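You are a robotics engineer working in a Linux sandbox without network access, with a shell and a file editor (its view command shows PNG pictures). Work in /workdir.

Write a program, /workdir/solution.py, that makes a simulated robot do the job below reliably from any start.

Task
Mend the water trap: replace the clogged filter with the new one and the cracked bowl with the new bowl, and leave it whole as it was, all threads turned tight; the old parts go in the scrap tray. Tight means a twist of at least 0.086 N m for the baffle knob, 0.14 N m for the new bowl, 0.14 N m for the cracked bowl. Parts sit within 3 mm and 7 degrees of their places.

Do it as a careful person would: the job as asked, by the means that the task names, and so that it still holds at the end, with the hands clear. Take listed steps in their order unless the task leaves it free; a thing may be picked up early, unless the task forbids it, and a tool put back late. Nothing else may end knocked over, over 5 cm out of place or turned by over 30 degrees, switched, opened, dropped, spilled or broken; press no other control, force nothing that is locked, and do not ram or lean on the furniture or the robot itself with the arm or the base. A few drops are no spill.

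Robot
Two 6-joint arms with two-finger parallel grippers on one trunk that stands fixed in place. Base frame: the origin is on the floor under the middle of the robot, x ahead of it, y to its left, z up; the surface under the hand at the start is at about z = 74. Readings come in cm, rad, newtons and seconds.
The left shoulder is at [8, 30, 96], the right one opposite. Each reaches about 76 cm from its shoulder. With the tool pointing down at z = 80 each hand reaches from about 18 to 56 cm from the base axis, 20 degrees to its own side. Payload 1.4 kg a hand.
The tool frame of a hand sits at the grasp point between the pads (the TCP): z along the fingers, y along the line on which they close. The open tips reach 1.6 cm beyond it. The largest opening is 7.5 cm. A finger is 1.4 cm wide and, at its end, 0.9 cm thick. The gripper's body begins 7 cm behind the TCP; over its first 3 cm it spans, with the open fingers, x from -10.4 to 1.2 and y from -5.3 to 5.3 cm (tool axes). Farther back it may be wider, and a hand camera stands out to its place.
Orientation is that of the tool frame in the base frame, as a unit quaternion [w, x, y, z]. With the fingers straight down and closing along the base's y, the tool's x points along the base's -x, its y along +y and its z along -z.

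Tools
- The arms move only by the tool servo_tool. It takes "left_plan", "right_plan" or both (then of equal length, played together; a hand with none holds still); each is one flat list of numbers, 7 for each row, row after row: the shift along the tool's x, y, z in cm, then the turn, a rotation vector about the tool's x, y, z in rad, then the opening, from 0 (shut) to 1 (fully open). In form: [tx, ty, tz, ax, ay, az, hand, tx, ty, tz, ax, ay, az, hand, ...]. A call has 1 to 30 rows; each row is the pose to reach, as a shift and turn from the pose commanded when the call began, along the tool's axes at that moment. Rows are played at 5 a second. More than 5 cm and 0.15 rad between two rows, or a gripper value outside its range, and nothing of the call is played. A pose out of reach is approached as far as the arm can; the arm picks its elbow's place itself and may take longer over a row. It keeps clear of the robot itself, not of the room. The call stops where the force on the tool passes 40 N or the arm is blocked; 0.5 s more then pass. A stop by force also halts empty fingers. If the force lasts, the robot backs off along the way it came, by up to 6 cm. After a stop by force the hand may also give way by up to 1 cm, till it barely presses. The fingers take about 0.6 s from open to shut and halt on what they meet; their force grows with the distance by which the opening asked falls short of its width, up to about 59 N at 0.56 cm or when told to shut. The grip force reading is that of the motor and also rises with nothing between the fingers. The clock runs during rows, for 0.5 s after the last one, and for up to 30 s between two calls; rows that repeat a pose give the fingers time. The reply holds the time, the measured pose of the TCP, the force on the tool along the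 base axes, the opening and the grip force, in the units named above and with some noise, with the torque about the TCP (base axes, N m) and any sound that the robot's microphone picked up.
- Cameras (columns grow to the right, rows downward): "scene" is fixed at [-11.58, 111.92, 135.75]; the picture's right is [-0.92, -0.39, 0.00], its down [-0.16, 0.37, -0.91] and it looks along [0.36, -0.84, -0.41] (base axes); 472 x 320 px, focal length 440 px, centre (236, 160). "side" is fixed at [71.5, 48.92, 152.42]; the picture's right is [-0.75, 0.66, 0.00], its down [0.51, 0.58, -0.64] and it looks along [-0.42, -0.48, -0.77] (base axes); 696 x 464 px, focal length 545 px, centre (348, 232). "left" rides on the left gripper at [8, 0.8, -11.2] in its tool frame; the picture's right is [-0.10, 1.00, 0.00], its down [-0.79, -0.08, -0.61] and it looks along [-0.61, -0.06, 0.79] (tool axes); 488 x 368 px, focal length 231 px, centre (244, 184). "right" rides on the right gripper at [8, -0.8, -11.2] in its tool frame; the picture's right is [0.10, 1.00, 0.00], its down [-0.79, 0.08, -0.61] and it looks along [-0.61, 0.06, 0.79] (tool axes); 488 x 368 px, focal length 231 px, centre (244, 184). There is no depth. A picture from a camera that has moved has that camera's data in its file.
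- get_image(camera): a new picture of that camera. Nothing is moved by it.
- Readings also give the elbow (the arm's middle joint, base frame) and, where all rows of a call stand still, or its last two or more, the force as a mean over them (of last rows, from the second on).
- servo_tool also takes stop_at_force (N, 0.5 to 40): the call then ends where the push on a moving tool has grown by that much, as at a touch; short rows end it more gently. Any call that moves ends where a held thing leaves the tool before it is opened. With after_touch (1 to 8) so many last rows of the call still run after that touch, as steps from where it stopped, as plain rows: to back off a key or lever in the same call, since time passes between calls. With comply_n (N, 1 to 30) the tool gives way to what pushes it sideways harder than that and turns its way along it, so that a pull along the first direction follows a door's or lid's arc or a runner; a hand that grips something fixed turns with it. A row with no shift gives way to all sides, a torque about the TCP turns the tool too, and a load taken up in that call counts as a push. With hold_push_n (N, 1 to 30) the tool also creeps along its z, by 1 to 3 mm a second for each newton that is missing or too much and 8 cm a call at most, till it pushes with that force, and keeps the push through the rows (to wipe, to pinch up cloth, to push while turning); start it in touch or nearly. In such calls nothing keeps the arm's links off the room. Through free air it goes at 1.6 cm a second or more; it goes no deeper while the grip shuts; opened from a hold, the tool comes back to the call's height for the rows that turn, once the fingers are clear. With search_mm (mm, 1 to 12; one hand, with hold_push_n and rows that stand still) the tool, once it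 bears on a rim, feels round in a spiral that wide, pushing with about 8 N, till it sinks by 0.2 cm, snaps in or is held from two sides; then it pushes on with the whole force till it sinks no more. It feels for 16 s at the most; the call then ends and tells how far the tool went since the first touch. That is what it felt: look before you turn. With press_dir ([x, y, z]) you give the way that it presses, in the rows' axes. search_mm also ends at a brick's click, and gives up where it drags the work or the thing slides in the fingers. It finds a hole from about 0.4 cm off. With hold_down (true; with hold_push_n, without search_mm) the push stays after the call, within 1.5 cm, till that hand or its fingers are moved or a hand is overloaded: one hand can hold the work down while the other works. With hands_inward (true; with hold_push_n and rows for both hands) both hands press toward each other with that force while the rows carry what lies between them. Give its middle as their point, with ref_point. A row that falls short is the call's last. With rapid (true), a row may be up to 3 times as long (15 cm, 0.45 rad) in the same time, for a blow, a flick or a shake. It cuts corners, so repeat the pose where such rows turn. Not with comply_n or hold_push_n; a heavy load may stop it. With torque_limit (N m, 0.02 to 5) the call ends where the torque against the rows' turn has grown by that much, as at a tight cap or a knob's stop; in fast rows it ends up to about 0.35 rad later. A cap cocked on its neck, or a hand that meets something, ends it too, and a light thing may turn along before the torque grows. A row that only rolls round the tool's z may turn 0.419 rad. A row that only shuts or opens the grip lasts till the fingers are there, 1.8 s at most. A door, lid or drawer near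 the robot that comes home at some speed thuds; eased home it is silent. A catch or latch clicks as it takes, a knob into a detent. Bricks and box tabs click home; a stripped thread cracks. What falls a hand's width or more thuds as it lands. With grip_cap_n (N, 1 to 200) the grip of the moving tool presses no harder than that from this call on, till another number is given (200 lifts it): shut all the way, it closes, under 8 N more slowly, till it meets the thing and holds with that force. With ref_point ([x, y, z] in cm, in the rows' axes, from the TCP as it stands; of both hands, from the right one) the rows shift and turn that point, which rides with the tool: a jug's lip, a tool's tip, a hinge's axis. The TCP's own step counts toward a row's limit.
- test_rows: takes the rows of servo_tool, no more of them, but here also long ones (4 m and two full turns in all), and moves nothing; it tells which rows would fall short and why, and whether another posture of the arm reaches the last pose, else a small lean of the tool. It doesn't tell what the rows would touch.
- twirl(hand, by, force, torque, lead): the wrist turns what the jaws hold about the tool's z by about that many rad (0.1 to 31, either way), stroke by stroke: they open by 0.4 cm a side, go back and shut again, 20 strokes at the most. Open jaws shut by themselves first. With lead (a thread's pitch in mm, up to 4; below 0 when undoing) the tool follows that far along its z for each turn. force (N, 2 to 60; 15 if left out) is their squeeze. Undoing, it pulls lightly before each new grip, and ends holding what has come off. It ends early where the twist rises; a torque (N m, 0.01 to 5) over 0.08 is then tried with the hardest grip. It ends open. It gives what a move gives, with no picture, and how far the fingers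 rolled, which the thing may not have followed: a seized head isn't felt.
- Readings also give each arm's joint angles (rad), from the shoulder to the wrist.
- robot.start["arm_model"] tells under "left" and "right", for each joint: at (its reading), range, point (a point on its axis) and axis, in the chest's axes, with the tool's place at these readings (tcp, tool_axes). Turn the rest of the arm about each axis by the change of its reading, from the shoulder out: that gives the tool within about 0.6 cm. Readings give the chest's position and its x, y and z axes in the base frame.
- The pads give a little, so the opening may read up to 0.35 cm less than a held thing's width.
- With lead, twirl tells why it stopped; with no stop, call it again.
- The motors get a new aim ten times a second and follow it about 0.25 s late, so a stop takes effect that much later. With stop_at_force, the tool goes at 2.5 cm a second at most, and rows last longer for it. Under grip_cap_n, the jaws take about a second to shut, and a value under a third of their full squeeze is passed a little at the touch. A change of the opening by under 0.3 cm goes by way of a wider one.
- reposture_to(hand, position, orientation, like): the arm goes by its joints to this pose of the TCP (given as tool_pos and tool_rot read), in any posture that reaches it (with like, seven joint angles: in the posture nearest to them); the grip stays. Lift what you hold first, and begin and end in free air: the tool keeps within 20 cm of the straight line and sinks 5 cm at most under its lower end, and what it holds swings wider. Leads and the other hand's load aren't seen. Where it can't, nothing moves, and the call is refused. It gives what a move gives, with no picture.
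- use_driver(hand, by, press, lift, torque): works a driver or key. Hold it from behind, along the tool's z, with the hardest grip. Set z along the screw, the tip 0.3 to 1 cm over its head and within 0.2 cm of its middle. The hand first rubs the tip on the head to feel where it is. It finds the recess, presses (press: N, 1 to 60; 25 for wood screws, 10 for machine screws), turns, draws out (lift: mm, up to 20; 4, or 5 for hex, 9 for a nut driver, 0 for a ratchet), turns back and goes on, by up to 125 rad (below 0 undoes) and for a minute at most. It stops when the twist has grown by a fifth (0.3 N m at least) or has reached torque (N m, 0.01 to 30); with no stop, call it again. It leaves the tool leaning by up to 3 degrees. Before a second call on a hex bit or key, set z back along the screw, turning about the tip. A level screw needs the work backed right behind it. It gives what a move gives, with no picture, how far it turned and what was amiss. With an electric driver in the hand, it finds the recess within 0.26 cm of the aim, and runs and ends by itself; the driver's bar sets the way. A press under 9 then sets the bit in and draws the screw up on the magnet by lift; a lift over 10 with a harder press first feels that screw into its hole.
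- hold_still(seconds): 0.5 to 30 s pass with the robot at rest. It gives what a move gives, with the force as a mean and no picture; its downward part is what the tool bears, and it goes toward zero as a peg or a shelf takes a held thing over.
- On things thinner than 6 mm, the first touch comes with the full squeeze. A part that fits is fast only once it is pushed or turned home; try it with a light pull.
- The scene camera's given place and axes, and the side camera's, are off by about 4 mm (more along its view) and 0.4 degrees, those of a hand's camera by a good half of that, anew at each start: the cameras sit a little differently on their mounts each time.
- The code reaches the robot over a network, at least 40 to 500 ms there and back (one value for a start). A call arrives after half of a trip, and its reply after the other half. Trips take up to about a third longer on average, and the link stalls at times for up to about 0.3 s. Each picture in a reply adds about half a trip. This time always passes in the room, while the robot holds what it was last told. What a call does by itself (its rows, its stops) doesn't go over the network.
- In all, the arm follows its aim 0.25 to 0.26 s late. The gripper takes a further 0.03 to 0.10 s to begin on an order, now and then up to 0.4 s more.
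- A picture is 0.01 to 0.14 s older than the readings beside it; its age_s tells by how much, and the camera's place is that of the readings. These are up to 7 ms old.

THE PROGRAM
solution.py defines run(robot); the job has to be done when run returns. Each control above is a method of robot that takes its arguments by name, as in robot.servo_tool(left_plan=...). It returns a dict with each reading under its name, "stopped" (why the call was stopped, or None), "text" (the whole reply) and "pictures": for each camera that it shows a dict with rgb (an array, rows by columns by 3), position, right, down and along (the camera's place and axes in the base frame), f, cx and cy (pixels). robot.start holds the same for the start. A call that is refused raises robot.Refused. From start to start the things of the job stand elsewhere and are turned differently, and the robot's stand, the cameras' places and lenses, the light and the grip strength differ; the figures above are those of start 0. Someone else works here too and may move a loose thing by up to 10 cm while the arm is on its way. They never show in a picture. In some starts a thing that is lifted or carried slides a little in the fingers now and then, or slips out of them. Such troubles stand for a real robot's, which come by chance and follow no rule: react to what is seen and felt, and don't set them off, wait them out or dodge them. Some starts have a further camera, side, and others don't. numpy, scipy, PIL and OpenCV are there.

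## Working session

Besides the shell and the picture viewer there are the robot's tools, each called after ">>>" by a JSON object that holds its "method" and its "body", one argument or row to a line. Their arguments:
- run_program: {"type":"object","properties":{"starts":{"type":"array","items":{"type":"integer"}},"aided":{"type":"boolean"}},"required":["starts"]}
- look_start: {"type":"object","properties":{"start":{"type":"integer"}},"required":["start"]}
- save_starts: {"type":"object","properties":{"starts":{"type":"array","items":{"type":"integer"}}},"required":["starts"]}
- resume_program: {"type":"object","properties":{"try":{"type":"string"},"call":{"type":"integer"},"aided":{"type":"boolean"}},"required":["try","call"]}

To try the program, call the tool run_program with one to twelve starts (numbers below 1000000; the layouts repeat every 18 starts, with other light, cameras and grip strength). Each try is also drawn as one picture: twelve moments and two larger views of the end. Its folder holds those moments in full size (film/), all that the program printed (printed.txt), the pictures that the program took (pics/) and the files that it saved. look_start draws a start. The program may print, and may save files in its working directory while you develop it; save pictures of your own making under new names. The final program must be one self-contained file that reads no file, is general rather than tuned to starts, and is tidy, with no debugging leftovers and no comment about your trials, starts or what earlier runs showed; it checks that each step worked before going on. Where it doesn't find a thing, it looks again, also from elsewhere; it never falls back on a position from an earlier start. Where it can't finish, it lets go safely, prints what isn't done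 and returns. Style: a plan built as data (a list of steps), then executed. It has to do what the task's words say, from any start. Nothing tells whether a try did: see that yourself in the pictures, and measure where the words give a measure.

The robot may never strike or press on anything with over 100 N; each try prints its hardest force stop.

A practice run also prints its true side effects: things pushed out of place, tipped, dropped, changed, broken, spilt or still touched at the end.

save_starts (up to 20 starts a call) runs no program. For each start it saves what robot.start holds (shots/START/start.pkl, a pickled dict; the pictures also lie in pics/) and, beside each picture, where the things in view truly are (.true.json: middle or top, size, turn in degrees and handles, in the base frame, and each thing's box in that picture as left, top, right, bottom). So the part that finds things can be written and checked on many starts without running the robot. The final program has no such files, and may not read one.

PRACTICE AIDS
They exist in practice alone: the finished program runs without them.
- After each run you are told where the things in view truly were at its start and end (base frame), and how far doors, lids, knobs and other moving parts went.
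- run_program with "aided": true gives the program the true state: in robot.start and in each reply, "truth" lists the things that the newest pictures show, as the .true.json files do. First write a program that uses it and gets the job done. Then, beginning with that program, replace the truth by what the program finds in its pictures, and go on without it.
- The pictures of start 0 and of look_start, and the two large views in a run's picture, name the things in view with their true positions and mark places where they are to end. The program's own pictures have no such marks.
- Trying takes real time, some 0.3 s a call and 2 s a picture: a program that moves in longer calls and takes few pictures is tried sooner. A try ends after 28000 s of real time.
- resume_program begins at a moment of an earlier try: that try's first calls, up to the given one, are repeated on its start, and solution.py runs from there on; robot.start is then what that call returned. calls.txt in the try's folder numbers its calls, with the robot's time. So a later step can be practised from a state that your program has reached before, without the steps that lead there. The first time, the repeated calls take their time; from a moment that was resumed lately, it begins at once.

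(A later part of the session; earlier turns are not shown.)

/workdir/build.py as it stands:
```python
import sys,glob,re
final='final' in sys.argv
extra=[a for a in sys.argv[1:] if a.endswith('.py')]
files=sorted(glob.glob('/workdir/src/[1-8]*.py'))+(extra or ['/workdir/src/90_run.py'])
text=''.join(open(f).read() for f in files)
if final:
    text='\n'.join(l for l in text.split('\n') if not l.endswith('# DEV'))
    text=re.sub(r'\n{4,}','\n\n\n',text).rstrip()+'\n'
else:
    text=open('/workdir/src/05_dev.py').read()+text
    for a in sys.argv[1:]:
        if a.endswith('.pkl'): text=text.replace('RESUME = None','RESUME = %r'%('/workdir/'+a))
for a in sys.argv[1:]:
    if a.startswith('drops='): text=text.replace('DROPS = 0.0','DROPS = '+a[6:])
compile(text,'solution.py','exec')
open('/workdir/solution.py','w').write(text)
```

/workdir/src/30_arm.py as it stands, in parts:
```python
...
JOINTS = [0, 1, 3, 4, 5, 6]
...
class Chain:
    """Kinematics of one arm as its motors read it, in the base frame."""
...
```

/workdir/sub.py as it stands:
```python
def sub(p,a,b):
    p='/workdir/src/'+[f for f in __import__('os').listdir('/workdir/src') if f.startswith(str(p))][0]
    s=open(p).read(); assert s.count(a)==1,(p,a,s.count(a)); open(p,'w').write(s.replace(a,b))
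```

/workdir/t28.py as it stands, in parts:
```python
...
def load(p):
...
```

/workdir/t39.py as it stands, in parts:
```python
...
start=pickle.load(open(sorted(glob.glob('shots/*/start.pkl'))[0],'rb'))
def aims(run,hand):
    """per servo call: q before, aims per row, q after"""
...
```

```bash
cd /workdir && cat lib.py && cat > t40.py <<'EOF'
from lib import *
import t39, os
np.set_printoptions(precision=1, suppress=True, linewidth=170)
rows=[]
for run in sorted(os.listdir('runs')):
    if not run[:3] in ('029','031','032','033','034','035'): continue
    s=int(run.split('start')[1])
    if not os.path.exists(f'shots/{s}/start.pkl') or not os.path.exists(f'runs/{run}/calls.pkl'): continue
    st=pickle.load(open(f'shots/{s}/start.pkl','rb')); t39.start=st
    t39.Q0={h:np.array(st[h+'_joint angles'])[JOINTS] for h in ('left','right')}
    for hand in ('left','right'):
        ch=Chain(st,hand)
        for n,q,aim,A,qa,r in t39.aims(run,hand):
            if r['stopped'] or not np.isfinite(A).all(): break
            d=1000*(A[-1]-qa)
            rows.append((qa[2],d[1],d[2],d[3],A[:,2].min()))
            if abs(d[2])>32: print(run,hand,n,'elbow %.2f min %.2f'%(qa[2],A[:,2].min()),d, 'w %.1f'%r[hand+'_width'])
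R=np.array(rows)
for lo,hi in ((0,0.4),(0.4,0.5),(0.5,0.6),(0.6,0.7),(0.7,0.8),(0.8,1.0),(1.0,1.4),(1.4,3)):
    k=(R[:,0]>=lo)&(R[:,0]<hi)
    if k.any(): print(lo,hi,k.sum(),'elbow aim-q pct',np.percentile(R[k,2],[0,5,50,95,100]),'shoulder',np.percentile(R[k,1],[0,5,50,95,100]))
EOF
python3 t40.py 2>&1 | tail -50
```

```text
import sys,glob,pickle,numpy as np
exec(open('/workdir/src/05_dev.py').read())
LOG=print
for f in sorted(glob.glob('/workdir/src/[1-8]*.py')): exec(compile(open(f).read(),f,'exec'))
def loadall(p):
    out=[]
    with open(p,'rb') as f:
        while True:
            try: out.append(pickle.load(f))
            except EOFError: return out
def view_of(d):
    v=View(dict(rgb=cv2.imdecode(d['jpg'],1),f=d['f'],cx=d['centre'][0],cy=d['centre'][1],position=d['pose'][0],right=d['pose'][1][:,0],down=d['pose'][1][:,1],along=d['pose'][1][:,2]))
    v.tool=Pose(*d['tool']); v.hide_gripper(Pose(*d['mount']),d['width']); v.fixed=d['fixed']; v.d=d
    return v
032_start12 right 220 elbow 0.66 min 0.61 [ -7.7  15.3  33.9 -28.  -18.8  16.3] w 4.0
032_start3 left 366 elbow 0.62 min 0.58 [ -7.7  42.8 -47.8  30.7  13.8  15.6] w 7.5
032_start3 left 429 elbow 0.61 min 0.58 [ -8.8  35.4 -33.3  22.3  12.7  15. ] w 7.5
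032_start3 right 79 elbow 1.44 min 1.38 [ -8.2  59.4  41.8 -80.2  16.5   7.8] w 4.1
032_start3 right 584 elbow 1.05 min 1.02 [  8.7  32.4 -33.2  -0.7  -8.3 -15.7] w 7.5
032_start3 right 683 elbow 0.85 min 0.82 [  9.1  31.1 -32.8  19.  -11.3  14. ] w 7.5
032_start3 right 684 elbow 0.85 min 0.82 [  9.1  31.1 -32.8  19.  -11.3  12. ] w 7.5
032_start7 left 231 elbow 0.74 min 0.68 [ -1.3 -17.4 -57.6  31.4   1.8  -4. ] w 3.4
032_start8 left 185 elbow 1.27 min 1.23 [ -7.1  34.9 -37.2  27.7  11.8  17.7] w 4.0
032_start8 left 186 elbow 1.27 min 1.23 [ -8.1  37.  -36.5  28.6  11.9  19. ] w 4.0
032_start9 right 69 elbow 1.85 min 1.82 [  -9.2   89.4   50.5 -129.1   -5.1    6.6] w 3.9
033_start13 left 28 elbow 1.45 min 1.42 [ 13.2  26.4 -33.2  -5.5  -7.6  16. ] w 7.5
033_start13 left 1100 elbow 1.01 min 0.97 [ 10.7  27.2 -32.8  21.1   9.1  14.2] w 7.5
033_start13 left 1157 elbow 0.78 min 0.75 [ -6.4  27.9 -32.5  18.9  10.9  11.4] w 7.5
033_start13 left 1189 elbow 1.00 min 0.97 [  7.3  26.9 -32.3  17.4  -8.   14.6] w 7.5
033_start15 left 522 elbow 1.59 min 1.55 [ -3.5 -21.2 -34.1  16.4  -1.6 -12. ] w 2.5
033_start15 left 618 elbow 1.20 min 1.16 [  3.   35.  -36.6  19.3 -17.8 -14.8] w 1.8
033_start15 left 623 elbow 1.20 min 1.17 [ -2.5 -30.  -32.3  15.6  -8.7  -9.7] w 3.5
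034_start15 left 195 elbow 1.43 min 1.16 [  9.4 -10.6  32.1 -91.5  22.6  17.4] w 4.8
034_start15 left 218 elbow 1.81 min 1.39 [  12.1    7.1   40.9 -103.6   -3.7   -5.5] w 4.0
034_start15 left 239 elbow 1.27 min 0.93 [ -1.3 -10.5  46.6 -90.4  16.2  31.7] w 7.5
034_start15 left 240 elbow 1.28 min 1.32 [ -1.3 -10.5  44.6 -88.4  16.2  27.7] w 7.5
034_start15 left 242 elbow 1.93 min 1.33 [-12.2 -38.5 137.6 -98.7 -22.6 -21.6] w 7.5
034_start15 left 243 elbow 1.95 min 2.08 [ -8.1 -30.6 135.2 -98.7 -24.6 -12.3] w 7.5
034_start15 left 317 elbow 1.03 min 0.99 [ -3.5  82.1 -34.2 -58.3 -29.7  19. ] w 1.8
034_start15 left 318 elbow 1.03 min 0.99 [  6.3  43.4 -37.4 -53.3  -3.8  18.7] w 1.8
034_start15 left 319 elbow 1.03 min 0.99 [  6.3  43.4 -37.4 -53.3  -3.8  18.7] w 3.5
034_start15 left 322 elbow 0.74 min 0.78 [ 13.4 -32.2  33.1 -74.9  16.3  28.2] w 4.1
034_start15 left 359 elbow 1.92 min 0.99 [  -5.7  -35.7  144.1 -109.9  -20.3   22.1] w 7.5
034_start15 left 360 elbow 1.94 min 2.08 [  -6.   -39.6  144.1 -108.3  -22.2   22.8] w 7.5
035_start14 left 266 elbow 2.01 min 2.02 [-17.6   9.1  35.7 -27.3 -43.5   3.8] w 1.8
035_start14 left 267 elbow 2.03 min 2.05 [-13.1   8.8  32.3 -22.6 -24.7   6.6] w 1.8
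035_start14 left 318 elbow 1.08 min 1.02 [-22.6  17.   38.4 -28.3 -40.    3.2] w 4.8
035_start14 left 320 elbow 1.11 min 1.12 [-20.6  20.   32.8 -25.5 -38.8 -25.2] w 4.8
035_start14 left 330 elbow 1.48 min 1.50 [ -6.    8.6  32.9 -23.6 -15.8 -21.4] w 2.5
035_start14 left 395 elbow 1.92 min 1.73 [-24.6 -44.4  35.6 -27.3 -11.1  37.4] w 4.4
035_start14 left 398 elbow 1.91 min 1.73 [ -4.4 -49.2  32.  -11.6 -31.3 -44.8] w 2.5
035_start17 right 109 elbow 1.43 min 1.10 [ -6.1 -43.2  34.7 -28.    1.6  45.3] w 4.4
035_start17 right 190 elbow 1.06 min 1.05 [ -9.5  19.3  35.3 -27.1 -20.7  17.1] w 4.7
035_start17 right 235 elbow 0.44 min 0.49 [ 10.5  -5.8  49.  -25.8  18.  -14.8] w 4.0
035_start17 right 241 elbow 0.36 min 0.42 [ -1.   -4.5  54.5 -26.2   9.3  -4.1] w 5.6
035_start17 right 402 elbow 1.39 min 1.10 [ -5.7 -41.3  32.2 -21.   -7.3  49.2] w 2.5
0 0.4 6 elbow aim-q pct [-46.9 -39.4 -14.1  44.5  54.5] shoulder [-4.5 -1.1 23.1 38.9 41.9]
0.4 0.5 5 elbow aim-q pct [-20.4 -18.2   1.1  41.2  49. ] shoulder [-26.2 -22.1   5.5  36.5  43. ]
0.5 0.6 19 elbow aim-q pct [-39.6 -26.9  -8.7   6.5  11.7] shoulder [-28.4  -4.   20.   29.5  30.8]
0.6 0.7 35 elbow aim-q pct [-47.8 -33.5 -12.7  16.1  33.9] shoulder [-32.9 -31.1  19.   34.1  42.8]
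0.7 0.8 63 elbow aim-q pct [-57.6 -35.9  -6.6  18.6  33.1] shoulder [-41.4 -39.3  13.5  31.7  38.9]
0.8 1.0 495 elbow aim-q pct [-39.  -29.2  -4.7  19.4  31.4] shoulder [-49.3 -41.3  14.   31.6  68.9]
1.0 1.4 1120 elbow aim-q pct [-37.4 -25.6   1.1  21.6  46.6] shoulder [-52.1 -38.6  -2.7  29.5  82.1]
1.4 3 5267 elbow aim-q pct [-34.5 -22.2  11.4  21.5 144.1] shoulder [-53.2 -35.2 -24.   23.9 106.8]
```

```bash
cd /workdir && for r in 034_start15 035_start14 035_start17 033_start13 033_start15 032_start3 032_start7; do echo == $r; grep '^   \[' runs/$r/log.txt | cut -c1-330 | head -12; done
```

```text
== 034_start15
   [181 servo_tool t=499] None ["left hand out of reach, approached as far as the arm can: row 3 (row 3: the arm would meet the robot's body; short by 0.6 cm and 0.0 rad)"]
== 035_start14
   [244 servo_tool t=652] None ["left hand out of reach, approached as far as the arm can: row 22 (row 22: the arm would meet the robot's body; short by 0.4 cm and 0.017 rad)"]
   [426 servo_tool t=1120] stopped in row 9 (left hand): the torque grew by the amount asked; the commanded pose is now the measured one []
   [433 servo_tool t=1138] stopped in row 23 (left hand): the torque grew by the amount asked; the commanded pose is now the measured one []
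== 035_start17
   [451 servo_tool t=1260] stopped in row 11 (right hand): the torque grew by the amount asked; the commanded pose is now the measured one []
   [458 servo_tool t=1279] stopped in row 27 (right hand): the torque grew by the amount asked; the commanded pose is now the measured one []
== 033_start13
== 033_start15
== 032_start3
   [290 servo_tool t=845] None ['heard: thud']
== 032_start7
   [383 servo_tool t=1048] stopped in row 11 (right hand): the torque grew by the amount asked; the commanded pose is now the measured one []
   [390 servo_tool t=1064] stopped in row 17 (right hand): the torque grew by the amount asked; the commanded pose is now the measured one []
   [468 servo_tool t=1247] stopped in row 4 (right hand): the torque grew by the amount asked; the commanded pose is now the measured one []
   [475 servo_tool t=1262] stopped in row 14 (right hand): the torque grew by the amount asked; the commanded pose is now the measured one []
```

```bash
cd /workdir && python3 t39.py 2>&1 | head -48; python3 t31.py 035_start17 0 0 0 2>&1 | tail -3; cat t31.py
```

```text
235 q [ 0.688  0.962  0.798  1.216  1.763 -0.738] aim [ 0.696  0.988  0.78   1.228  1.778 -0.762]
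[[ 0.74   1.148  0.56   1.292  1.844 -1.607]
 [ 0.744  1.171  0.54   1.298  1.851 -1.688]
 [ 0.748  1.19   0.523  1.303  1.856 -1.751]
 [ 0.75   1.206  0.51   1.307  1.86  -1.801]
 [ 0.752  1.218  0.501  1.31   1.862 -1.838]
 [ 0.753  1.227  0.494  1.312  1.865 -1.864]
 [ 0.754  1.232  0.49   1.313  1.866 -1.879]
 [ 0.754  1.233  0.489  1.313  1.866 -1.884]
 [ 0.754  1.233  0.489  1.313  1.866 -1.884]]
   after [ 0.744  1.239  0.44   1.339  1.848 -1.869] aim-q [ 10.498  -5.799  49.025 -25.788  18.049 -14.777]
237 q [ 0.744  1.239  0.44   1.339  1.848 -1.869] aim [ 0.754  1.233  0.489  1.313  1.866 -1.884]
[[ 0.748  1.187  0.488  1.307  1.864 -1.882]
 [ 0.75   1.178  0.54   1.264  1.865 -1.877]
 [ 0.754  1.174  0.594  1.212  1.866 -1.87 ]
 [ 0.755  1.207  0.615  1.189  1.867 -1.866]
 [ 0.757  1.24   0.636  1.167  1.868 -1.863]
 [ 0.759  1.248  0.662  1.135  1.869 -1.857]
 [ 0.761  1.252  0.675  1.117  1.869 -1.855]
 [ 0.761  1.253  0.679  1.113  1.87  -1.854]
 [ 0.761  1.253  0.679  1.113  1.87  -1.854]]
   after [ 0.756  1.269  0.651  1.101  1.859 -1.866] aim-q [  5.187 -15.657  27.623  11.545  10.62   12.227]
239 q [ 0.756  1.269  0.651  1.101  1.859 -1.866] aim [ 0.761  1.253  0.679  1.113  1.87  -1.854]
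[[ 0.759  1.224  0.622  1.129  1.869 -1.855]
 [ 0.757  1.217  0.6    1.158  1.869 -1.858]
 [ 0.754  1.21   0.563  1.202  1.869 -1.863]
 [ 0.752  1.209  0.514  1.252  1.869 -1.867]
 [ 0.75   1.282  0.463  1.297  1.868 -1.871]
 [ 0.748  1.29   0.424  1.328  1.868 -1.873]
 [ 0.748  1.293  0.411  1.338  1.868 -1.873]
 [ 0.748  1.293  0.411  1.338  1.868 -1.873]]
   after [ 0.749  1.283  0.41   1.335  1.859 -1.869] aim-q [-0.944 10.481  1.117  2.672  9.042 -4.144]
240 q [ 0.749  1.283  0.41   1.335  1.859 -1.869] aim [ 0.748  1.293  0.411  1.338  1.868 -1.873]
[[ 0.748  1.293  0.411  1.338  1.868 -1.873]
 [ 0.748  1.293  0.411  1.338  1.868 -1.873]
 [ 0.748  1.293  0.411  1.338  1.868 -1.873]]
   after [ 0.749  1.288  0.401  1.342  1.859 -1.869] aim-q [-0.944  5.481 10.117 -4.328  9.042 -4.144]
241 q [ 0.749  1.288  0.401  1.342  1.859 -1.869] aim [ 0.748  1.293  0.411  1.338  1.868 -1.873]
[[ 0.748  1.281  0.415  1.335  1.868 -1.873]
 [ 0.748  1.281  0.415  1.335  1.868 -1.873]
 [ 0.748  1.281  0.415  1.335  1.868 -1.873]]
   after [ 0.749  1.285  0.361  1.361  1.859 -1.869] aim-q [ -0.977  -4.461  54.493 -26.191   9.281  -4.116]
from lib import *
run,tag=sys.argv[1],int(sys.argv[2]); lo,hi=int(sys.argv[3]),int(sys.argv[4])
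V=loadall(f'runs/{run}/views.pkl'); C={c[0]:c for c in loadall(f'runs/{run}/calls.pkl')}
V={d['n']:d for d in V}
for n in range(lo,hi):
    if n in V: d=V[n]; print(n,'   LOOK tag',d['tag'],d['hand'],d['tool'][0],'axis',d['tool'][1][:,2],'fixed',d['fixed'],'q',d['q'])
    elif n in C:
        _,name,k,r=C[n]; h='left' if 'left_plan' in k else 'right'
        print(n,name,h,len(k.get(h+'_plan',[]))//7,np.array(r[h+'_tool_pos']),'F',np.array(r[h+'_ft_force']),'w',r[h+'_width'])
if len(sys.argv)>5:
    for n in range(lo,hi):
        if n in V:
            T={t['name']:t for t in V[n]['truth'] if 'centre' in t}
            print(n,*[(T[k]['centre'],T[k]['foot_top_z'],T[k]['tilt'],T[k]['yaw']) for k in (sys.argv[5],'water trap head') if k in T])
```

```bash
cd /workdir && cp -r src old/src_ctx9a && python3 - <<'EOF'
from sub import sub
sub(30,'''STRAIGHT_ELBOW = 0.24
''','''STRAIGHT_ELBOW, STRETCHED_ELBOW = 0.24, 0.45
''')
sub(30,'''        """How far the nearest joint is from its end, or the hand from the trunk (rad; 1 cm counts 0.04)."""''',
'''        """How far the nearest joint is from its end, the arm from a stretch, or the hand from the trunk (rad; 1 cm counts 0.04)."""''')
sub(30,'''        ends = (np.minimum(q - self.low, self.high - q) * [1, 1, 0.4, 1, 1, 1]).min(-1)
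''','''        ends = (np.minimum(q - self.low, self.high - q) * [1, 1, 0.4, 1, 1, 1]).min(-1)
        ends = np.minimum(ends, 0.4 * (q[..., 2] - STRETCHED_ELBOW))
''')
EOF
cat t29.py | head -40; python3 - <<'EOF'
import pickle,glob
import numpy as np
print(sorted(int(p.split('/')[-2]) for p in glob.glob('/workdir/shots/*/start.pkl')))
print([min(pickle.load(open(p,'rb'))[h+'_joint angles'][3] for h in ('left','right')) for p in glob.glob('/workdir/shots/*/start.pkl')])
EOF
```

```text
exec(open('t28.py').read().replace("__name__=='__main__'","False"))
import json,time
LOG=lambda *a:None
job=load('runs/029_start16/state_7_198.pkl'); b=job.bench
def layout(s):
    T={}
    for f in glob.glob(f'shots/{s}/pics/*.true.json'):
        for t in json.load(open(f))['things']:
            if 'centre' in t: T[t['name']]=t
    return T
def setup(s):
    T=layout(s); B=np.array(T['repair board']['centre'])
    for a in job.arms:
        a.calibration.board=B.copy(); a.calibration.x[a.calibration.SHOULDER]=0; a.parked=a.name=='right'
    W=lambda n: np.array(T[n]['centre'])-B
    b.head.pose=along(at_height(W('cracked bowl'),0))
    b.tray.pose=Pose(at_height(W('scrap tray'),0),turn(EZ*np.radians(T['scrap tray']['yaw'])))
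    for n in ('new filter','new bowl'):
        p=b.parts[n]; p.pose=along(W(n)-EZ*p.shape.height/2); p.pose=b.resting(p,p.pose)
    for n in ('cracked bowl','clogged filter','baffle knob'): b.parts[n].pose=None
    return B
def plan(part,sites,lean):
    ways=[(sites,lean,0.35),(job.free_sites,0.0,4)]+[(job.lying_sites,np.pi/2,4)]*(not part.upright)
    for spare,(goal,*liked) in itertools.product(SPARES if 'SPARES' in globals() else (2.2,1.3),ways):
        c=job.choose(part,goal(part),*liked,spare)
        if c: return spare,goal.__name__,c[0].name,np.round(c[1].axis,2),round(c[1].p[2]-part.pose.p[2],2)
if __name__=='__main__' and len(sys.argv)==1:
    for s in range(18):
        setup(s); t=time.time()
        print(s,plan(b.parts['new filter'],job.trap_sites,0.3),plan(b.parts['new bowl'],job.trap_sites,0.0),'%.1fs'%(time.time()-t))
elif __name__=='__main__':
    rng=np.random.default_rng(int(sys.argv[1])); bad=0; n=0
    while n<int(sys.argv[2]):
        s=rng.integers(18); B=setup(s); name=rng.choice(['new filter','new bowl']); part=b.parts[name]
        p=part.pose.p+heading(rng.uniform(0,6.3))*rng.uniform(3,10)
        if not 21.5<p[0]+B[0]<57: continue
        r=part.shape.radius
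        if abs(box_distance(p[:2],BOARD_HALF))<r: continue
        part.pose=b.resting(part,along(at_height(p,0)))
        if b.gap(part.pose.p[None]+EZ*1.0,part)[0]<r+1.0 or b.in_tray(p): continue
[0, 1, 2, 3, 4, 5, 6, 7, 8, 9, 10, 11, 12, 13, 14, 15, 16, 17, 18, 19, 20, 21, 22, 23, 24, 25, 26, 27, 28, 29, 30, 31, 32, 33, 34, 35]
[1.503, 1.393, 1.335, 1.51, 1.297, 1.443, 1.487, 1.485, 1.428, 1.649, 1.47, 1.468, 1.3, 1.676, 1.4, 1.454, 1.349, 1.426, 1.417, 1.541, 1.508, 1.735, 1.159, 1.442, 1.391, 1.447, 1.621, 1.215, 1.286, 1.353, 1.531, 1.473, 1.426, 1.529, 1.573, 1.567]
```

```bash
cd /workdir && cat src/20_view.py
```

```text
# ---------------------------------------------------------------- pictures

# Outline of the open fingers in the left hand's tool frame, each line from the tip back, with the
# side on which the background lies. The right hand is the mirror image.
FINGER_LINES = [
    (1, [[0.44, -3.75, 1.34], [-0.15, -3.75, 1.42], [-0.81, -3.75, 1.01], [-1.66, -3.75, -0.04],
         [-2.62, -3.75, -1.47], [-3.50, -3.75, -2.80]]),
    (-1, [[0.5, -4.136, 1.44], [0.5, -4.319, 0.45], [0.5, -4.477, -0.54], [0.5, -4.748, -1.52],
          [0.5, -5.258, -2.68], [0.5, -5.837, -4.09]]),
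    (-1, [[0.25, 3.75, 1.50], [-0.35, 3.75, 1.59], [-1.03, 3.75, 1.04], [-1.87, 3.75, 0.02],
          [-2.72, 3.75, -1.49], [-3.52, 3.75, -2.85]]),
    (1, [[0.5, 4.080, 1.26], [0.5, 4.271, 0.23], [0.5, 4.434, -0.80], [0.5, 4.740, -1.71],
         [0.5, 5.245, -2.87], [0.5, 5.764, -4.12]]),
]
FINGER_HULL = np.array([[0.55, 0.0, 1.55], [-0.7, 0.0, 1.6], [0.55, 0.45, 1.5], [0.55, 1.05, -1.7],
                        [0.55, 2.7, -5.6], [0.55, 2.9, -7.2], [-5.5, 0.0, -6.0], [0.55, 0.0, -7.2]])
BODY_HULL = np.array([[x, y, z] for x in (-10.4, 1.3) for y in (-5.3, 5.3) for z in (-6.6, -9.5)])
CAMERA_MOUNT = Pose(np.array([7.959, 0.777, -11.273]), turn([-0.4960, -0.5470, 1.6010]))
FULL_OPENING = 7.5


class View:
    """One picture, with the camera's pose in the world and what the own gripper hides."""

    def __init__(self, picture):
        self.rgb = np.asarray(picture["rgb"])[..., :3].astype(np.float32)
        self.grey = self.rgb.mean(2)
        self.f = picture["f"]
        self.centre = np.array([picture["cx"], picture["cy"]], float)
        axes = np.array([picture["right"], picture["down"], picture["along"]], float).T
        self.told = Pose(np.array(picture["position"], float), squared_up(axes))
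        self.pose = self.told
        self.hidden = np.zeros(self.grey.shape, np.uint8)
        self.tool = self.on_grid = self.opening = None
        self.fixed = False

    def pixels(self, points, pose=None):
        y = (pose or self.pose).local(points)
        return self.centre + self.f * y[..., :2] / np.maximum(y[..., 2:], 0.5)

    def rays(self, uv):
        uv = np.asarray(uv, float)
        return np.concatenate([(uv - self.centre) / self.f, np.ones(uv.shape[:-1] + (1,))], -1)

    def on_level(self, uv, z, pose=None):
        pose = pose or self.pose
        d = self.rays(uv) @ pose.R.T
        return pose.p + d * ((z - pose.p[2]) / np.minimum(d[..., 2:], -1e-3))

    def sample(self, image, uv):
        at = [uv[..., 1] - 0.5, uv[..., 0] - 0.5]
        if image.ndim == 2:
            return ndi.map_coordinates(image, at, order=1, mode="nearest")
        return np.stack([ndi.map_coordinates(image[..., k], at, order=1, mode="nearest")
                         for k in range(image.shape[2])], -1)

    def pick(self, image, uv, *layer):
        rows, cols = image.shape[:2]
        return image[(np.clip(uv[..., 1].astype(int), 0, rows - 1), np.clip(uv[..., 0].astype(int), 0, cols - 1), *layer)]

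    def frames(self, uv):
        return np.all((uv >= 2) & (uv < np.array(self.grey.shape[::-1]) - 2), -1)

    def shows(self, uv):
        return self.frames(uv) & (self.pick(self.hidden, uv) == 0)

    def hide(self, points, pose=None):
        uv = np.clip(self.pixels(points, pose), -3000, 3000)
        cv2.fillConvexPoly(self.hidden, cv2.convexHull(np.round(uv - 0.5).astype(np.int32)), 1)

    def hide_gripper(self, mount, opening):
        self.opening = opening
        for side in (1, -1):
            self.hide((FINGER_HULL + EY * opening / 2) * [1, side, 1], mount)
        self.hide(BODY_HULL, mount)
        self.hidden = cv2.dilate(self.hidden, np.ones((3, 3), np.uint8))

    def edges(self, image, uv, normals, reach, rising):
        """Offset along each normal to the strongest edge, and its strength.

        rising is +1 where the image grows along the normal, -1 where it falls and 0 for either.
        """
        steps = np.arange(-reach - 1, reach + 1.01, 0.25)
        profile = self.sample(image, uv[:, None] + steps[None, :, None] * normals[:, None])
        slope = 4 * ndi.gaussian_filter1d(profile, 3, axis=1, order=1)[:, 4:-4]
        if slope.ndim == 3:
            slope = np.linalg.norm(slope, axis=2)
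        else:
            sign = np.broadcast_to(rising, len(uv))[:, None]
            slope = np.where(sign == 0, np.abs(slope), slope * sign)
        k = np.clip(slope.argmax(1), 1, slope.shape[1] - 2)
        i = np.arange(len(k))
        a, b, c = slope[i, k - 1], slope[i, k], slope[i, k + 1]
        return -reach + 0.25 * (k + np.clip((a - c) / 2 / np.minimum(a - 2 * b + c, -1e-6), -1, 1)), b


def nominal_mount(side):
    flip = np.diag([1.0, side, 1.0])
    return Pose(flip @ CAMERA_MOUNT.p, flip @ CAMERA_MOUNT.R @ np.diag([side, 1.0, 1.0]))


def fit_mount(view, side):
    """The camera's true pose on the hand, from the outline of the open fingers, and the share that fits."""
    points, tangents, outward = [], [], []
    for sign, line in FINGER_LINES:
        line = np.array(line) * [1, side, 1]
        for a, b in zip(line, line[1:]):
            for t in (0.125, 0.375, 0.625, 0.875):
                points.append(a + t * (b - a))
                tangents.append(b - a)
                outward.append(sign * side)
    points, tangents, outward = np.array(points), np.array(tangents), np.array(outward)[:, None]
    mount, x = nominal_mount(side), np.zeros(6)
    for reach, scale in ((12, 2.0), (6, 1.0), (2, 0.3), (2, 0.3)):
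        uv = view.pixels(points, mount.nudged(x))
        along = unit(view.pixels(points + 0.01 * tangents, mount.nudged(x)) - uv)
        normals = along[:, ::-1] * [1, -1] * outward
        image = np.log(view.grey + 10) if reach > 2 else view.grey
        found = uv + normals * view.edges(image, uv, normals, reach, 1)[0][:, None]

        def misfit(d):
            off = ((view.pixels(points, mount.nudged(d)) - found) * normals).sum(1)
            return np.r_[off, d[:3] / 0.6, d[3:] / 0.012]

        fit = least_squares(misfit, x, loss="cauchy", f_scale=scale, x_scale=[1] * 3 + [0.05] * 3)
        x = fit.x
    return mount.nudged(x), float(np.mean(np.abs(fit.fun[:-6]) < 0.4))


# ---------------------------------------------------------------- the board's grid

BOARD_HALF = np.array([15.0, 20.0])
TABLE_Z = -1.0
GRID_PITCH = np.array([1.979, 1.985])
GRID_PHASE = np.array([0.99, 0.0])
GRID_LINES = (np.r_[GRID_PITCH[0] * (np.arange(14) - 6.5), 14.08],
              np.r_[-19.03, GRID_PITCH[1] * np.arange(-9, 10), 19.03])


class Grid:
    """The thin bright lines in a view, and the camera pose that lays them on the board's grid."""

    def __init__(self, view):
        self.view = view
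        g = np.log(view.grey + 12)
        gx, gy, gxx, gyy, gxy = (ndi.gaussian_filter(g, 1.0, order=o)
                                 for o in ((0, 1), (1, 0), (0, 2), (2, 0), (1, 1)))
        split = np.hypot((gxx - gyy) / 2, gxy) + 1e-6
        ridge = split - (gxx + gyy) / 2
        weight = np.clip(ridge, 0, 0.05) ** 2
        a = ndi.gaussian_filter((gyy - gxx) / 2 / split * weight, 2.0)
        b = ndi.gaussian_filter(-gxy / split * weight, 2.0)
        straight = np.hypot(a, b) > 0.7 * ndi.gaussian_filter(weight, 2.0)
        angle = 0.5 * np.arctan2(b, a)
        nx, ny = np.cos(angle), np.sin(angle)
        t = -(gx * nx + gy * ny) / np.minimum(gxx * nx * nx + 2 * gxy * nx * ny + gyy * ny * ny, -1e-6)
        keep = (ridge > 0.010) & straight & (np.abs(t * nx) <= 0.5) & (np.abs(t * ny) <= 0.5)
        rows, cols = np.nonzero(keep)
        normals = np.stack([nx[keep], ny[keep]], -1).astype(float)
        uv = np.stack([cols, rows], -1) + 0.5 + t[keep][:, None] * normals
        smooth = ndi.gaussian_filter(g, 0.7)
        even = np.abs(view.sample(smooth, uv + 2.8 * normals) - view.sample(smooth, uv - 2.8 * normals)) < 0.15
        colour = view.sample(view.rgb, uv)
        keep = even & view.shows(uv) & (colour[:, 0] - colour[:, 1] < 0.25 * (colour.mean(1) + 10))
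        self.uv, self.normals = uv[keep], normals[keep]
        self.rays = view.rays(self.uv)

    def families(self, pose):
        """For each point the axis across its line, and how far the line's direction is off."""
        off = [np.abs((unit(v[:2] - self.rays[:, :2] * v[2]) * self.normals).sum(1)) for v in pose.R[:2]]
        return (off[0] < off[1]).astype(int), np.minimum(*off)

    def lock(self, pose, pivot, span, step, rises):
        """Turns the camera about pivot till the lines repeat at the grid's pitch, and shifts it into phase."""
        family, off = self.families(pose)
        far = np.linalg.norm(self.view.on_level(self.uv, 0.0, pose) - pose.p, axis=1)
        chosen = np.nonzero((off < 0.3) & (far < 1.6 * pose.p[2]))[0]
        chosen = chosen[::max(1, len(chosen) // 400)]
        family = family[chosen]
        if min((family == 0).sum(), (family == 1).sum()) < 25:
            return pose, 0.0
        steps = np.radians(np.arange(-span, span + 0.01, step))
        turns = Rotation.from_rotvec(list(itertools.product(steps, repeat=3))).as_matrix()
        eyes = pivot + turns @ (pose.p - pivot)
        d = np.einsum("kij,nj->kni", turns, self.rays[chosen] @ pose.R.T)
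        slope = np.where(family == 0, d[..., 0] / GRID_PITCH[0], d[..., 1] / GRID_PITCH[1]) / -d[..., 2]
        best = (-1.0,)
        for rise in rises:
            angle = (2 * np.pi * slope * (eyes[:, 2:] + rise)).astype(np.float32)
            wave = np.cos(angle) + 1j * np.sin(angle)
            sums = np.stack([wave[:, family == axis].sum(1) for axis in (0, 1)], 1)
            k = np.abs(sums).sum(1).argmax()
            if np.abs(sums[k]).sum() > best[0]:
                best = (np.abs(sums[k]).sum(), eyes[k] + EZ * rise, turns[k], np.angle(sums[k]) / (2 * np.pi))
        power, eye, turned, phase = best
        shift = ((GRID_PHASE - eye[:2]) / GRID_PITCH - phase + 0.5) % 1 - 0.5
        return Pose(eye + np.r_[shift * GRID_PITCH, 0.0], turned @ pose.R), power / len(chosen)

    def refine(self, pose, endless=False):
        """Least-squares pose, its covariance, and the number of points that fit in the weaker family."""
        for scale in (1.0, 0.5, 0.3):
            ground = self.view.on_level(self.uv, 0.0, pose)
            family, off = self.families(pose)
            keep = off < 0.25
            foot = ground.copy()
            for axis, lines in enumerate(GRID_LINES):
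                if endless:
                    lines = GRID_PHASE[axis] + GRID_PITCH[axis] * np.arange(-40, 41)
                nearest = lines[np.abs(ground[:, axis, None] - lines).argmin(1)]
                foot[:, axis] = np.where(family == axis, nearest, ground[:, axis])
                keep &= (ground[:, axis] > lines[0] - 0.4) & (ground[:, axis] < lines[-1] + 0.4)
            if keep.sum() < 60:
                return pose, None, 0
            foot, rays, family = foot[keep], self.rays[keep], family[keep]
            along = np.where(family[:, None] == 0, EY, EX)

            def misfit(d):
                camera = pose.nudged(d)
                plane = np.cross(foot - camera.p, along) @ camera.R
                return (plane * rays).sum(1) / np.hypot(plane[:, 0], plane[:, 1]) * self.view.f

            fit = least_squares(misfit, np.zeros(6), loss="cauchy", f_scale=scale,
                                x_scale=[1] * 3 + [0.03] * 3, max_nfev=12)
            pose = pose.nudged(fit.x)
        good = np.abs(fit.fun) < 0.5
        self.view.on_grid = self.uv[keep][good]
        covariance = np.linalg.inv(fit.jac.T @ fit.jac + 1e-6 * np.eye(6)) * 0.8 ** 2
        return pose, covariance, int(min((good & (family == 0)).sum(), (good & (family == 1)).sum()))


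def board_offset(views, reach):
    """By how many whole squares of its grid the dark mat lies off the origin in these views."""
    cells = np.stack(np.meshgrid(np.arange(-70, 71), np.arange(-80, 81), indexing="ij"), -1)
    points = np.concatenate([(cells + 0.5) * GRID_PITCH / 4, np.zeros(cells.shape[:2] + (1,))], -1)
    votes, counts = np.zeros((2,) + cells.shape[:2])
    for view in views:
        mat = np.median(view.sample(ndi.grey_opening(view.grey, size=5), view.on_grid))
        uv = view.pixels(points)
        colour = view.sample(cv2.medianBlur(view.rgb.astype(np.uint8), 5).astype(np.float32), uv)
        grey = colour.mean(-1) + 1
        seen = view.shows(uv) & (np.linalg.norm(points - view.pose.p, axis=-1) < 1.8 * view.pose.p[2])
        seen &= (np.ptp(colour, axis=-1) < 0.4 * grey) & (grey > 0.55 * mat)
        votes += seen * np.clip(np.log(1.45 * mat / grey) / 0.25, -1, 1)
        counts += seen
    votes /= np.maximum(counts, 1)
    shifts = [np.r_[k * GRID_PITCH, 0.0] for k in itertools.product(range(-reach, reach + 1), repeat=2)]
    scores = [votes[np.all(np.abs(points - shift)[..., :2] < BOARD_HALF - 0.3, -1)].sum() for shift in shifts]
    LOG('anchor', shifts[int(np.argmax(scores))], np.sort(scores)[-3:])  # DEV
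    return shifts[int(np.argmax(scores))]
```

```bash
cd /workdir && cat src/50_sight.py
```

```text
# ---------------------------------------------------------------- finding things in pictures

def ramp(x, zero, one):
    return np.clip((x - zero) / (one - zero), 0.0, 1.0)


# How well a pixel has a shade, from the logarithms of its lightness, red and blue against the mat's.
SHADES = {
    "amber": lambda light, red, blue: ramp(blue, -0.25, -0.5) * ramp(red, 0.65, 0.45),
    "blue": lambda light, red, blue: ramp(blue - red, 0.12, 0.3),
    "red": lambda light, red, blue: ramp(red, 0.33, 0.5) * ramp(blue, -0.55, -0.35),
    "black": lambda light, red, blue: ramp(light, -0.3, -0.8),
    "brown": lambda light, red, blue: ramp(light, 0.5, 0.1) * ramp(red - blue, 0.06, 0.2) * ramp(red, 0.85, 0.65),
    "smoky": lambda light, red, blue: ramp(red - blue, -0.05, 0.12) * ramp(red, 0.75, 0.55),
    "white": lambda light, red, blue: ramp(light, 0.1, 1.3) * ramp(np.abs(red - blue), 0.35, 0.2),
    "pale": lambda light, red, blue: ramp(light, -1.0, -0.6) * ramp(np.abs(red - blue), 0.35, 0.2),
    "clear": lambda light, red, blue: ramp(light, -1.0, -0.6) * ramp(blue - red, -0.12, 0.03) * ramp(blue - red, 0.5, 0.3),
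}
SHADE_NAMES = np.array(sorted(SHADES))
RARE_SHADES = np.isin(SHADE_NAMES, ["red", "blue"])
# The light comes from above, so a part that lies shows white where it was pale, and pale where it was white.
SHADES_LYING = np.searchsorted(SHADE_NAMES, [{"white": "pale", "pale": "white"}.get(name, name) for name in SHADE_NAMES])
STANDING = np.array([3.0, 3.0, 0.12, 0.012, 0.012, 0.012])
LYING = np.array([3.0, 3.0, 0.12, 0.03, 0.03, 1.0])
MOUNTED = np.array([1.0, 1.0, 1.0, 0.02, 0.02, 0.02])
PINCHED = np.array([0.5, 0.06, 0.5, 0.015, 0.2, 0.015])
SUNK = np.array([0.05, 0.05, 0.5, 0.015, 0.015, 0.015])
ACROSS = np.array([0.3, 0.3, 0.003, 0.002, 0.002, 0.002])


def lattice(*spans):
    """All shifts within (reach, step) along each of the given directions."""
    rows = [np.outer(np.arange(-round(reach / step), round(reach / step) + 1) * step, way) for way, reach, step in spans]
    return np.array([sum(row) for row in itertools.product(*rows)])


def around(reach, step):
    return lattice((EX, reach, step), (EY, reach, step))


@dataclass
class Match:
    """A pose for a thing, how well the pictures bear it out, and the share of its outline that is in view."""
    pose: Pose = None
    quality: float = 0.0
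    shown: float = 0.0

    @property
    def worth(self):
        return self.quality * min(self.shown / 0.6, 1.0)


class Sight:
    """Lays the outlines of things on one view."""

    def __init__(self, view, mat, bench, load=None):
        self.view, self.bench, self.load = view, bench, load
        self.sharp = np.log(view.rgb + 25)
        plain = cv2.medianBlur(view.rgb.astype(np.uint8), 3).astype(np.float32)
        self.plain = np.log(cv2.morphologyEx(plain, cv2.MORPH_OPEN, np.ones((3, 3), np.uint8)) + 25)
        raw, rel = np.log(plain + 6), np.log((plain + 6) / (mat + 6)).astype(np.float32)
        light = rel.mean(-1)
        tints = [rel[..., k] - rel[..., 1] for k in (0, 2)]
        glare = (light > 0.75) & (np.abs(raw[..., 0] - raw[..., 2]) < np.abs(tints[0] - tints[1]))
        tints = [np.where(glare, raw[..., k] - raw[..., 1], tint) for k, tint in zip((0, 2), tints)]
        self.shades = np.stack([SHADES[name](light, *tints) for name in SHADE_NAMES], -1)

    def in_view(self, points):
        """Whether points are in the picture and not behind the own fingers."""
        view = self.view
        uv, hand = view.pixels(points), view.tool.local(points)
        between = (np.abs(hand[..., 1]) < view.opening / 2 + 0.15) & (hand[..., 2] > -5.0) & (np.abs(hand[..., 0]) < 4.0)
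        return view.shows(uv) | between & view.frames(uv)

    def edges(self, part, pose, every=1):
        """The outline of a part that nothing hides, in the world, with its normals in the picture."""
        view = self.view
        whole = part.shape.outline(pose.local(view.pose.p))[::every]
        points = pose.place(whole.points)
        uv = view.pixels(points)
        normals = unit(view.pixels(points + 0.01 * whole.tangents @ pose.R.T) - uv)[:, ::-1] * [1, -1]
        normals *= -np.sign(((view.pixels(points + 0.01 * whole.inward @ pose.R.T) - uv) * normals).sum(1))[:, None]
        lines = sight_lines(points, view.pose.p)
        clear = self.bench.gap(lines, part).min(1) > -0.05
        if self.load and self.load[0] is not part:
            clear &= ring_distance(lines, self.load[1], self.load[0].shape.rings).min(1) > 0.1
        shades = np.searchsorted(SHADE_NAMES, whole.shades)
        edges = Outline(points, normals, whole.inward, shades if abs(pose.axis[2]) > 0.6 else SHADES_LYING[shades], whole.borders)
        return edges[clear], max(len(points), 1)

    def shown(self, part, pose):
        edges, count = self.edges(part, pose, 4)
        return self.in_view(edges.points).sum() / count

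    def scores(self, part, pose, shifts):
        """How well the outline lies on the picture at each of these shifts of a pose."""
        edges, count = self.edges(part, pose, 2)
        points = edges.points + shifts[:, None]
        uv, seen = self.view.pixels(points), self.in_view(points)
        inner, outer = uv - 2.0 * edges.tangents, uv + 2.0 * edges.tangents
        step = np.sqrt((self.view.pick(self.plain, inner) - self.view.pick(self.plain, outer)) ** 2 @ np.ones(3))
        shade = self.view.pick(self.shades, inner, edges.shades)
        drop = edges.borders * (shade - self.view.pick(self.shades, outer, edges.shades))
        return ((np.tanh(step / 0.3) * shade + 0.5 * drop) * seen).sum(1) / np.maximum(seen.sum(1), 0.6 * count)

    def measure(self, part, pose, pivot, reach):
        """How far the picture's edges lie from an outline, and how that changes as it moves, turns or swells."""
        view = self.view
        edges, count = self.edges(part, pose)
        edges = edges[self.in_view(edges.points)]
        uv, normals = view.pixels(edges.points), edges.tangents
        found, strength = view.edges(self.sharp, uv, normals, reach, 0)
        moves = [np.broadcast_to(way, edges.points.shape) for way in np.eye(3)]
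        moves += [np.cross(way, edges.points - pivot) for way in np.eye(3)]
        J = np.stack([((view.pixels(edges.points + 1e-3 * move) - uv) * normals).sum(1) * 1e3 for move in moves]
                     + [1.0 * edges.borders], 1)
        inner, outer = (ramp(view.pick(self.shades, uv + way * normals, edges.shades), 0.1, 0.6) for way in (-2.0, 3.5))
        shade = inner * (1 - outer * edges.borders * RARE_SHADES[edges.shades])
        self.last = edges  # DEV
        return found, J, strength * (np.abs(found) < reach - 0.1), shade, edges.borders, np.full(len(uv), 1 / count)

    def spots(self, shade, height, radius):
        """Pixels at which a mark may be, the likeliest first."""
        view = self.view
        image = self.shades[..., np.searchsorted(SHADE_NAMES, shade)]
        uv = np.stack(np.meshgrid(*(np.arange(n) + 0.5 for n in image.shape[::-1])), -1)[::2, ::2]
        places = view.on_level(uv, height)
        size = abs(radius) * view.f / np.maximum(view.pose.local(places)[..., 2], 1.0)
        scales = abs(radius) * view.f / np.array([45.0, 30.0, 20.0, 13.0])
        if radius < 0:
            filled = [cv2.morphologyEx(image, cv2.MORPH_CLOSE, np.ones((int(3 * s) | 1,) * 2, np.uint8)) for s in scales]
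            blobs = [cv2.blur((full - image) * full, (3, 3)) for full in filled]
        else:
            image = image * (view.hidden == 0)
            blobs = [cv2.blur(image, (int(1.6 * s) | 1,) * 2) - cv2.blur(image, (int(3.6 * s) | 1,) * 2) for s in scales]
        blobs = np.choose(np.abs(np.log(size[..., None] / scales)).argmin(-1), [blob[::2, ::2] for blob in blobs])
        blobs *= (TABLE_SPAN[0] < places[..., 0]) & (places[..., 0] < TABLE_SPAN[1]) & (size > 0.8 * scales[0]) & view.shows(uv)
        found = []
        while len(found) < 4 and blobs.max() > 0.06:
            k = np.unravel_index(blobs.argmax(), blobs.shape)
            found.append(uv[k])
            blobs[np.linalg.norm(uv - uv[k], axis=-1) < max(2.5 * size[k], 12)] = 0.0
        return found

    def proposals(self, part, lying):
        """Rough poses for a part that stands or lies anywhere in the view, with their scores."""
        view, bench = self.view, self.bench
        for shade, height, radius in part.marks:
            above = part.shape.radius if lying else height
            for uv in self.spots(shade, above, radius):
                floor = bench.level(view.on_level(uv, above), part)
                at = view.on_level(uv, floor + above)
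                if lying:
                    guesses = [along(at - heading(angle) * height, heading(angle)) for angle in SPINS[::2]]
                else:
                    guesses = [Pose(at_height(at, floor), turn(EZ * angle)) for angle in SPINS[:1 if part.kind else 12]]
                yield rough([self], part, guesses, around(0.3 + 0.45 * abs(radius), 0.18 if part.kind else 0.4))

    def recheck(self, part, pose, reach):
        """The match for a part that rests within reach of a pose."""
        pose = self.bench.resting(part, pose)
        return match([self], part, [pose], around(reach, 0.14), STANDING if part.kind and abs(pose.axis[2]) > 0.7 else LYING)

    def right_way_round(self, knob, pose):
        """This pose of the knob or the reversed one, whichever has its boss where the picture has it."""
        poses = [pose, reversed_at(pose, (BOSS_HEIGHT + knob.shape.height) / 2)]
        facing, averted = sorted(poses, key=lambda way: way.axis @ (self.view.pose.p - pose.p))
        edges = self.edges(knob, facing)[0]
        edges = edges[np.abs(np.hypot(*facing.local(edges.points).T[:2]) - BOSS_RADIUS) < 0.1]
        if len(edges.points) < 12:
            return pose
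        found, strength = self.view.edges(self.sharp, self.view.pixels(edges.points), edges.tangents, 1.5, 0)
        LOG('   boss %.3f' % np.median(strength * (np.abs(found) < 1.4)), 'facing' if facing is pose else 'averted')  # DEV
        return facing if np.median(strength * (np.abs(found) < 1.4)) > 0.055 else averted

    def across(self, part, pose):
        """The match for a part that may have shifted a little across the line of sight."""
        ray = along(np.zeros(3), pose.place(EZ * part.shape.height / 2) - self.view.pose.p).R
        return match([self], part, [pose], lattice((ray[:, 0], 0.24, 0.08), (ray[:, 1], 0.24, 0.08)), ACROSS, ray)


def rough(sights, part, guesses, shifts):
    """The best of the guessed poses, each moved by each of the shifts, and its score."""
    scores = np.mean([[sight.scores(part, guess, shifts) for guess in guesses] for sight in sights], 0)
    guess, shift = np.unravel_index(scores.argmax(), scores.shape)
    return guesses[guess].moved(shifts[shift]), scores.max()


def refine(sights, part, pose, spread, axes=np.eye(3)):
    """Lays a part's outline on the edges in the pictures. The spread along these axes holds it near the pose."""
    half = Pose(EZ * part.shape.height / 2, np.eye(3))
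    middle = prior = pose @ half
    weights, swell = np.diag(1 / np.r_[spread, 0.3]) @ block_diag(axes.T, axes.T, 1.0), 0.0
    for reach in (3.0, 2.0, 1.5, 1.5):
        found, J, strength, shade, borders, share = map(np.concatenate, zip(
            *(sight.measure(part, middle @ half.inverse(), middle.p, reach) for sight in sights)))
        if len(found) < 15:
            return Match()
        trust = ramp(strength, 0.02, 0.1) * np.where(borders, 1.0, 0.4) * 300 * share
        off, step = np.r_[prior.gap_to(middle), 0.0], np.r_[np.zeros(6), swell]
        for _ in range(5):
            w = trust / (1 + ((found - J @ step) / (0.35 * reach)) ** 2)
            step = np.linalg.solve((J.T * w) @ J + weights.T @ weights, (J.T * w) @ found - weights.T @ weights @ off)
        middle, swell = middle.nudged(step[:6]), step[6]
    hit, say = ramp(strength, 0.02, 0.06) * ramp(np.abs(found - J @ step), 1.1, 0.6), np.where(borders, 1.0, 0.3)
    sights[0].fit = (hit, shade)  # DEV
    return Match(middle @ half.inverse(), np.average(hit, weights=say) * np.average(shade, weights=say), share.sum())


def match(sights, part, guesses, shifts, spread, axes=np.eye(3)):
    pose, score = rough(sights, part, guesses, shifts)
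    return refine(sights, part, pose, spread, axes) if score > 0.1 else Match()


def support(sights, part, pose):
    """How much these sights speak for or against a part near a pose, and the pose that the best one gives."""
    votes = []
    for sight in sights:
        weight = ramp(sight.shown(part, pose), 0.3, 0.8) * min(25.0 / norm(pose.p - sight.view.pose.p), 1.0) ** 2
        if weight > 0.1:
            found = sight.recheck(part, pose, 0.5 if sight.view.fixed else 0.9)
            votes.append((weight * (found.quality - part.enough), found.pose or pose))
    return sum(vote for vote, _ in votes), max(votes, key=lambda vote: vote[0], default=(0.0, pose))[1]


def best_place(sights, part, postures=(False, True)):
    """How much these sights speak for the likeliest place of a part, and its pose there."""
    best = (0.0, None)
    best_place.all = []  # DEV
    for lying in postures:
        proposals = [(score, pose, sight) for sight in sights for pose, score in sight.proposals(part, lying)]
        matches = [sight.recheck(part, pose, 0.15) for _, pose, sight in sorted(proposals, key=lambda p: -p[0])[:16]]
        poses = []
        for found in sorted(matches, key=lambda found: -found.worth):
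            if found.worth > 0.7 * part.enough and all(norm(found.pose.p - pose.p) > 0.6 for pose in poses):
                if not part.kind or sights[0].bench.gap(found.pose.place([EZ * part.shape.height / 2]), part)[0] > 0.3:
                    poses.append(found.pose)
        votes = [support(sights, part, pose) for pose in poses[:5]]
        best_place.all += [(v[0], lying, v[1]) for v in votes]  # DEV
        best = max([best] + votes, key=lambda vote: vote[0])
        if best[0] > 0.25 or not part.kind:
            break
    return best
```

```bash
cd /workdir && python3 build.py && python3 t29.py 2>&1 | tail -18
```

```text
0 (2.2, 'trap_sites', 'left', array([-0.26, -0.15, -0.96]), np.float64(2.26)) (2.2, 'trap_sites', 'left', array([ 0.,  0., -1.]), np.float64(3.75)) 1.9s
1 (2.2, 'trap_sites', 'left', array([-0.26, -0.45, -0.85]), np.float64(2.2)) (2.2, 'trap_sites', 'left', array([ 0.,  0., -1.]), np.float64(3.75)) 1.8s
2 (2.2, 'free_sites', 'left', array([-0.67, -0.39, -0.64]), np.float64(1.94)) (2.2, 'trap_sites', 'left', array([ 0.,  0., -1.]), np.float64(3.75)) 3.1s
3 (2.2, 'trap_sites', 'left', array([-0.26, -0.15, -0.96]), np.float64(2.26)) (2.2, 'trap_sites', 'left', array([ 0.26, -0.15, -0.96]), np.float64(3.67)) 2.6s
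4 (2.2, 'trap_sites', 'left', array([ 0.26,  0.15, -0.96]), np.float64(2.26)) (2.2, 'trap_sites', 'left', array([ 0.,  0., -1.]), np.float64(3.75)) 2.3s
5 (2.2, 'trap_sites', 'left', array([-0.08, -0.29, -0.96]), np.float64(2.26)) (2.2, 'trap_sites', 'left', array([ 0.,  0., -1.]), np.float64(3.75)) 2.0s
6 (2.2, 'trap_sites', 'left', array([ 0.26,  0.15, -0.96]), np.float64(2.26)) (2.2, 'trap_sites', 'left', array([ 0.,  0., -1.]), np.float64(3.75)) 2.4s
7 (2.2, 'trap_sites', 'left', array([-0.08, -0.29, -0.96]), np.float64(2.26)) (2.2, 'trap_sites', 'left', array([ 0.29, -0.08, -0.96]), np.float64(3.67)) 2.9s
8 (2.2, 'trap_sites', 'left', array([-0.29,  0.08, -0.96]), np.float64(2.26)) (2.2, 'trap_sites', 'left', array([ 0.,  0., -1.]), np.float64(3.75)) 1.9s
9 (2.2, 'trap_sites', 'left', array([ 0.,  0., -1.]), np.float64(2.25)) (2.2, 'trap_sites', 'left', array([ 0.,  0., -1.]), np.float64(3.75)) 2.2s
10 (2.2, 'trap_sites', 'left', array([-0.  , -0.52, -0.85]), np.float64(2.2)) (2.2, 'free_sites', 'left', array([ 0.45, -0.26, -0.85]), np.float64(3.55)) 3.8s
11 (2.2, 'trap_sites', 'left', array([-0.26, -0.15, -0.96]), np.float64(2.26)) (2.2, 'trap_sites', 'left', array([ 0.,  0., -1.]), np.float64(3.75)) 1.8s
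12 (2.2, 'trap_sites', 'left', array([-0.15, -0.26, -0.96]), np.float64(2.26)) (2.2, 'trap_sites', 'left', array([ 0.,  0., -1.]), np.float64(3.75)) 2.3s
13 (2.2, 'trap_sites', 'left', array([-0.08, -0.29, -0.96]), np.float64(2.26)) (2.2, 'trap_sites', 'left', array([ 0.,  0., -1.]), np.float64(3.75)) 2.2s
14 (2.2, 'trap_sites', 'left', array([-0.26, -0.45, -0.85]), np.float64(2.3)) (2.2, 'trap_sites', 'left', array([ 0.,  0., -1.]), np.float64(3.75)) 1.6s
15 (2.2, 'trap_sites', 'left', array([-0.15, -0.26, -0.96]), np.float64(2.26)) (2.2, 'trap_sites', 'left', array([ 0.,  0., -1.]), np.float64(3.75)) 2.2s
16 (1.3, 'trap_sites', 'left', array([-0.  , -0.3 , -0.96]), np.float64(2.91)) (2.2, 'trap_sites', 'left', array([ 0.,  0., -1.]), np.float64(3.75)) 2.9s
17 (2.2, 'trap_sites', 'left', array([-0.  , -0.3 , -0.96]), np.float64(2.26)) (2.2, 'trap_sites', 'left', array([ 0.,  0., -1.]), np.float64(3.75)) 2.7s
```

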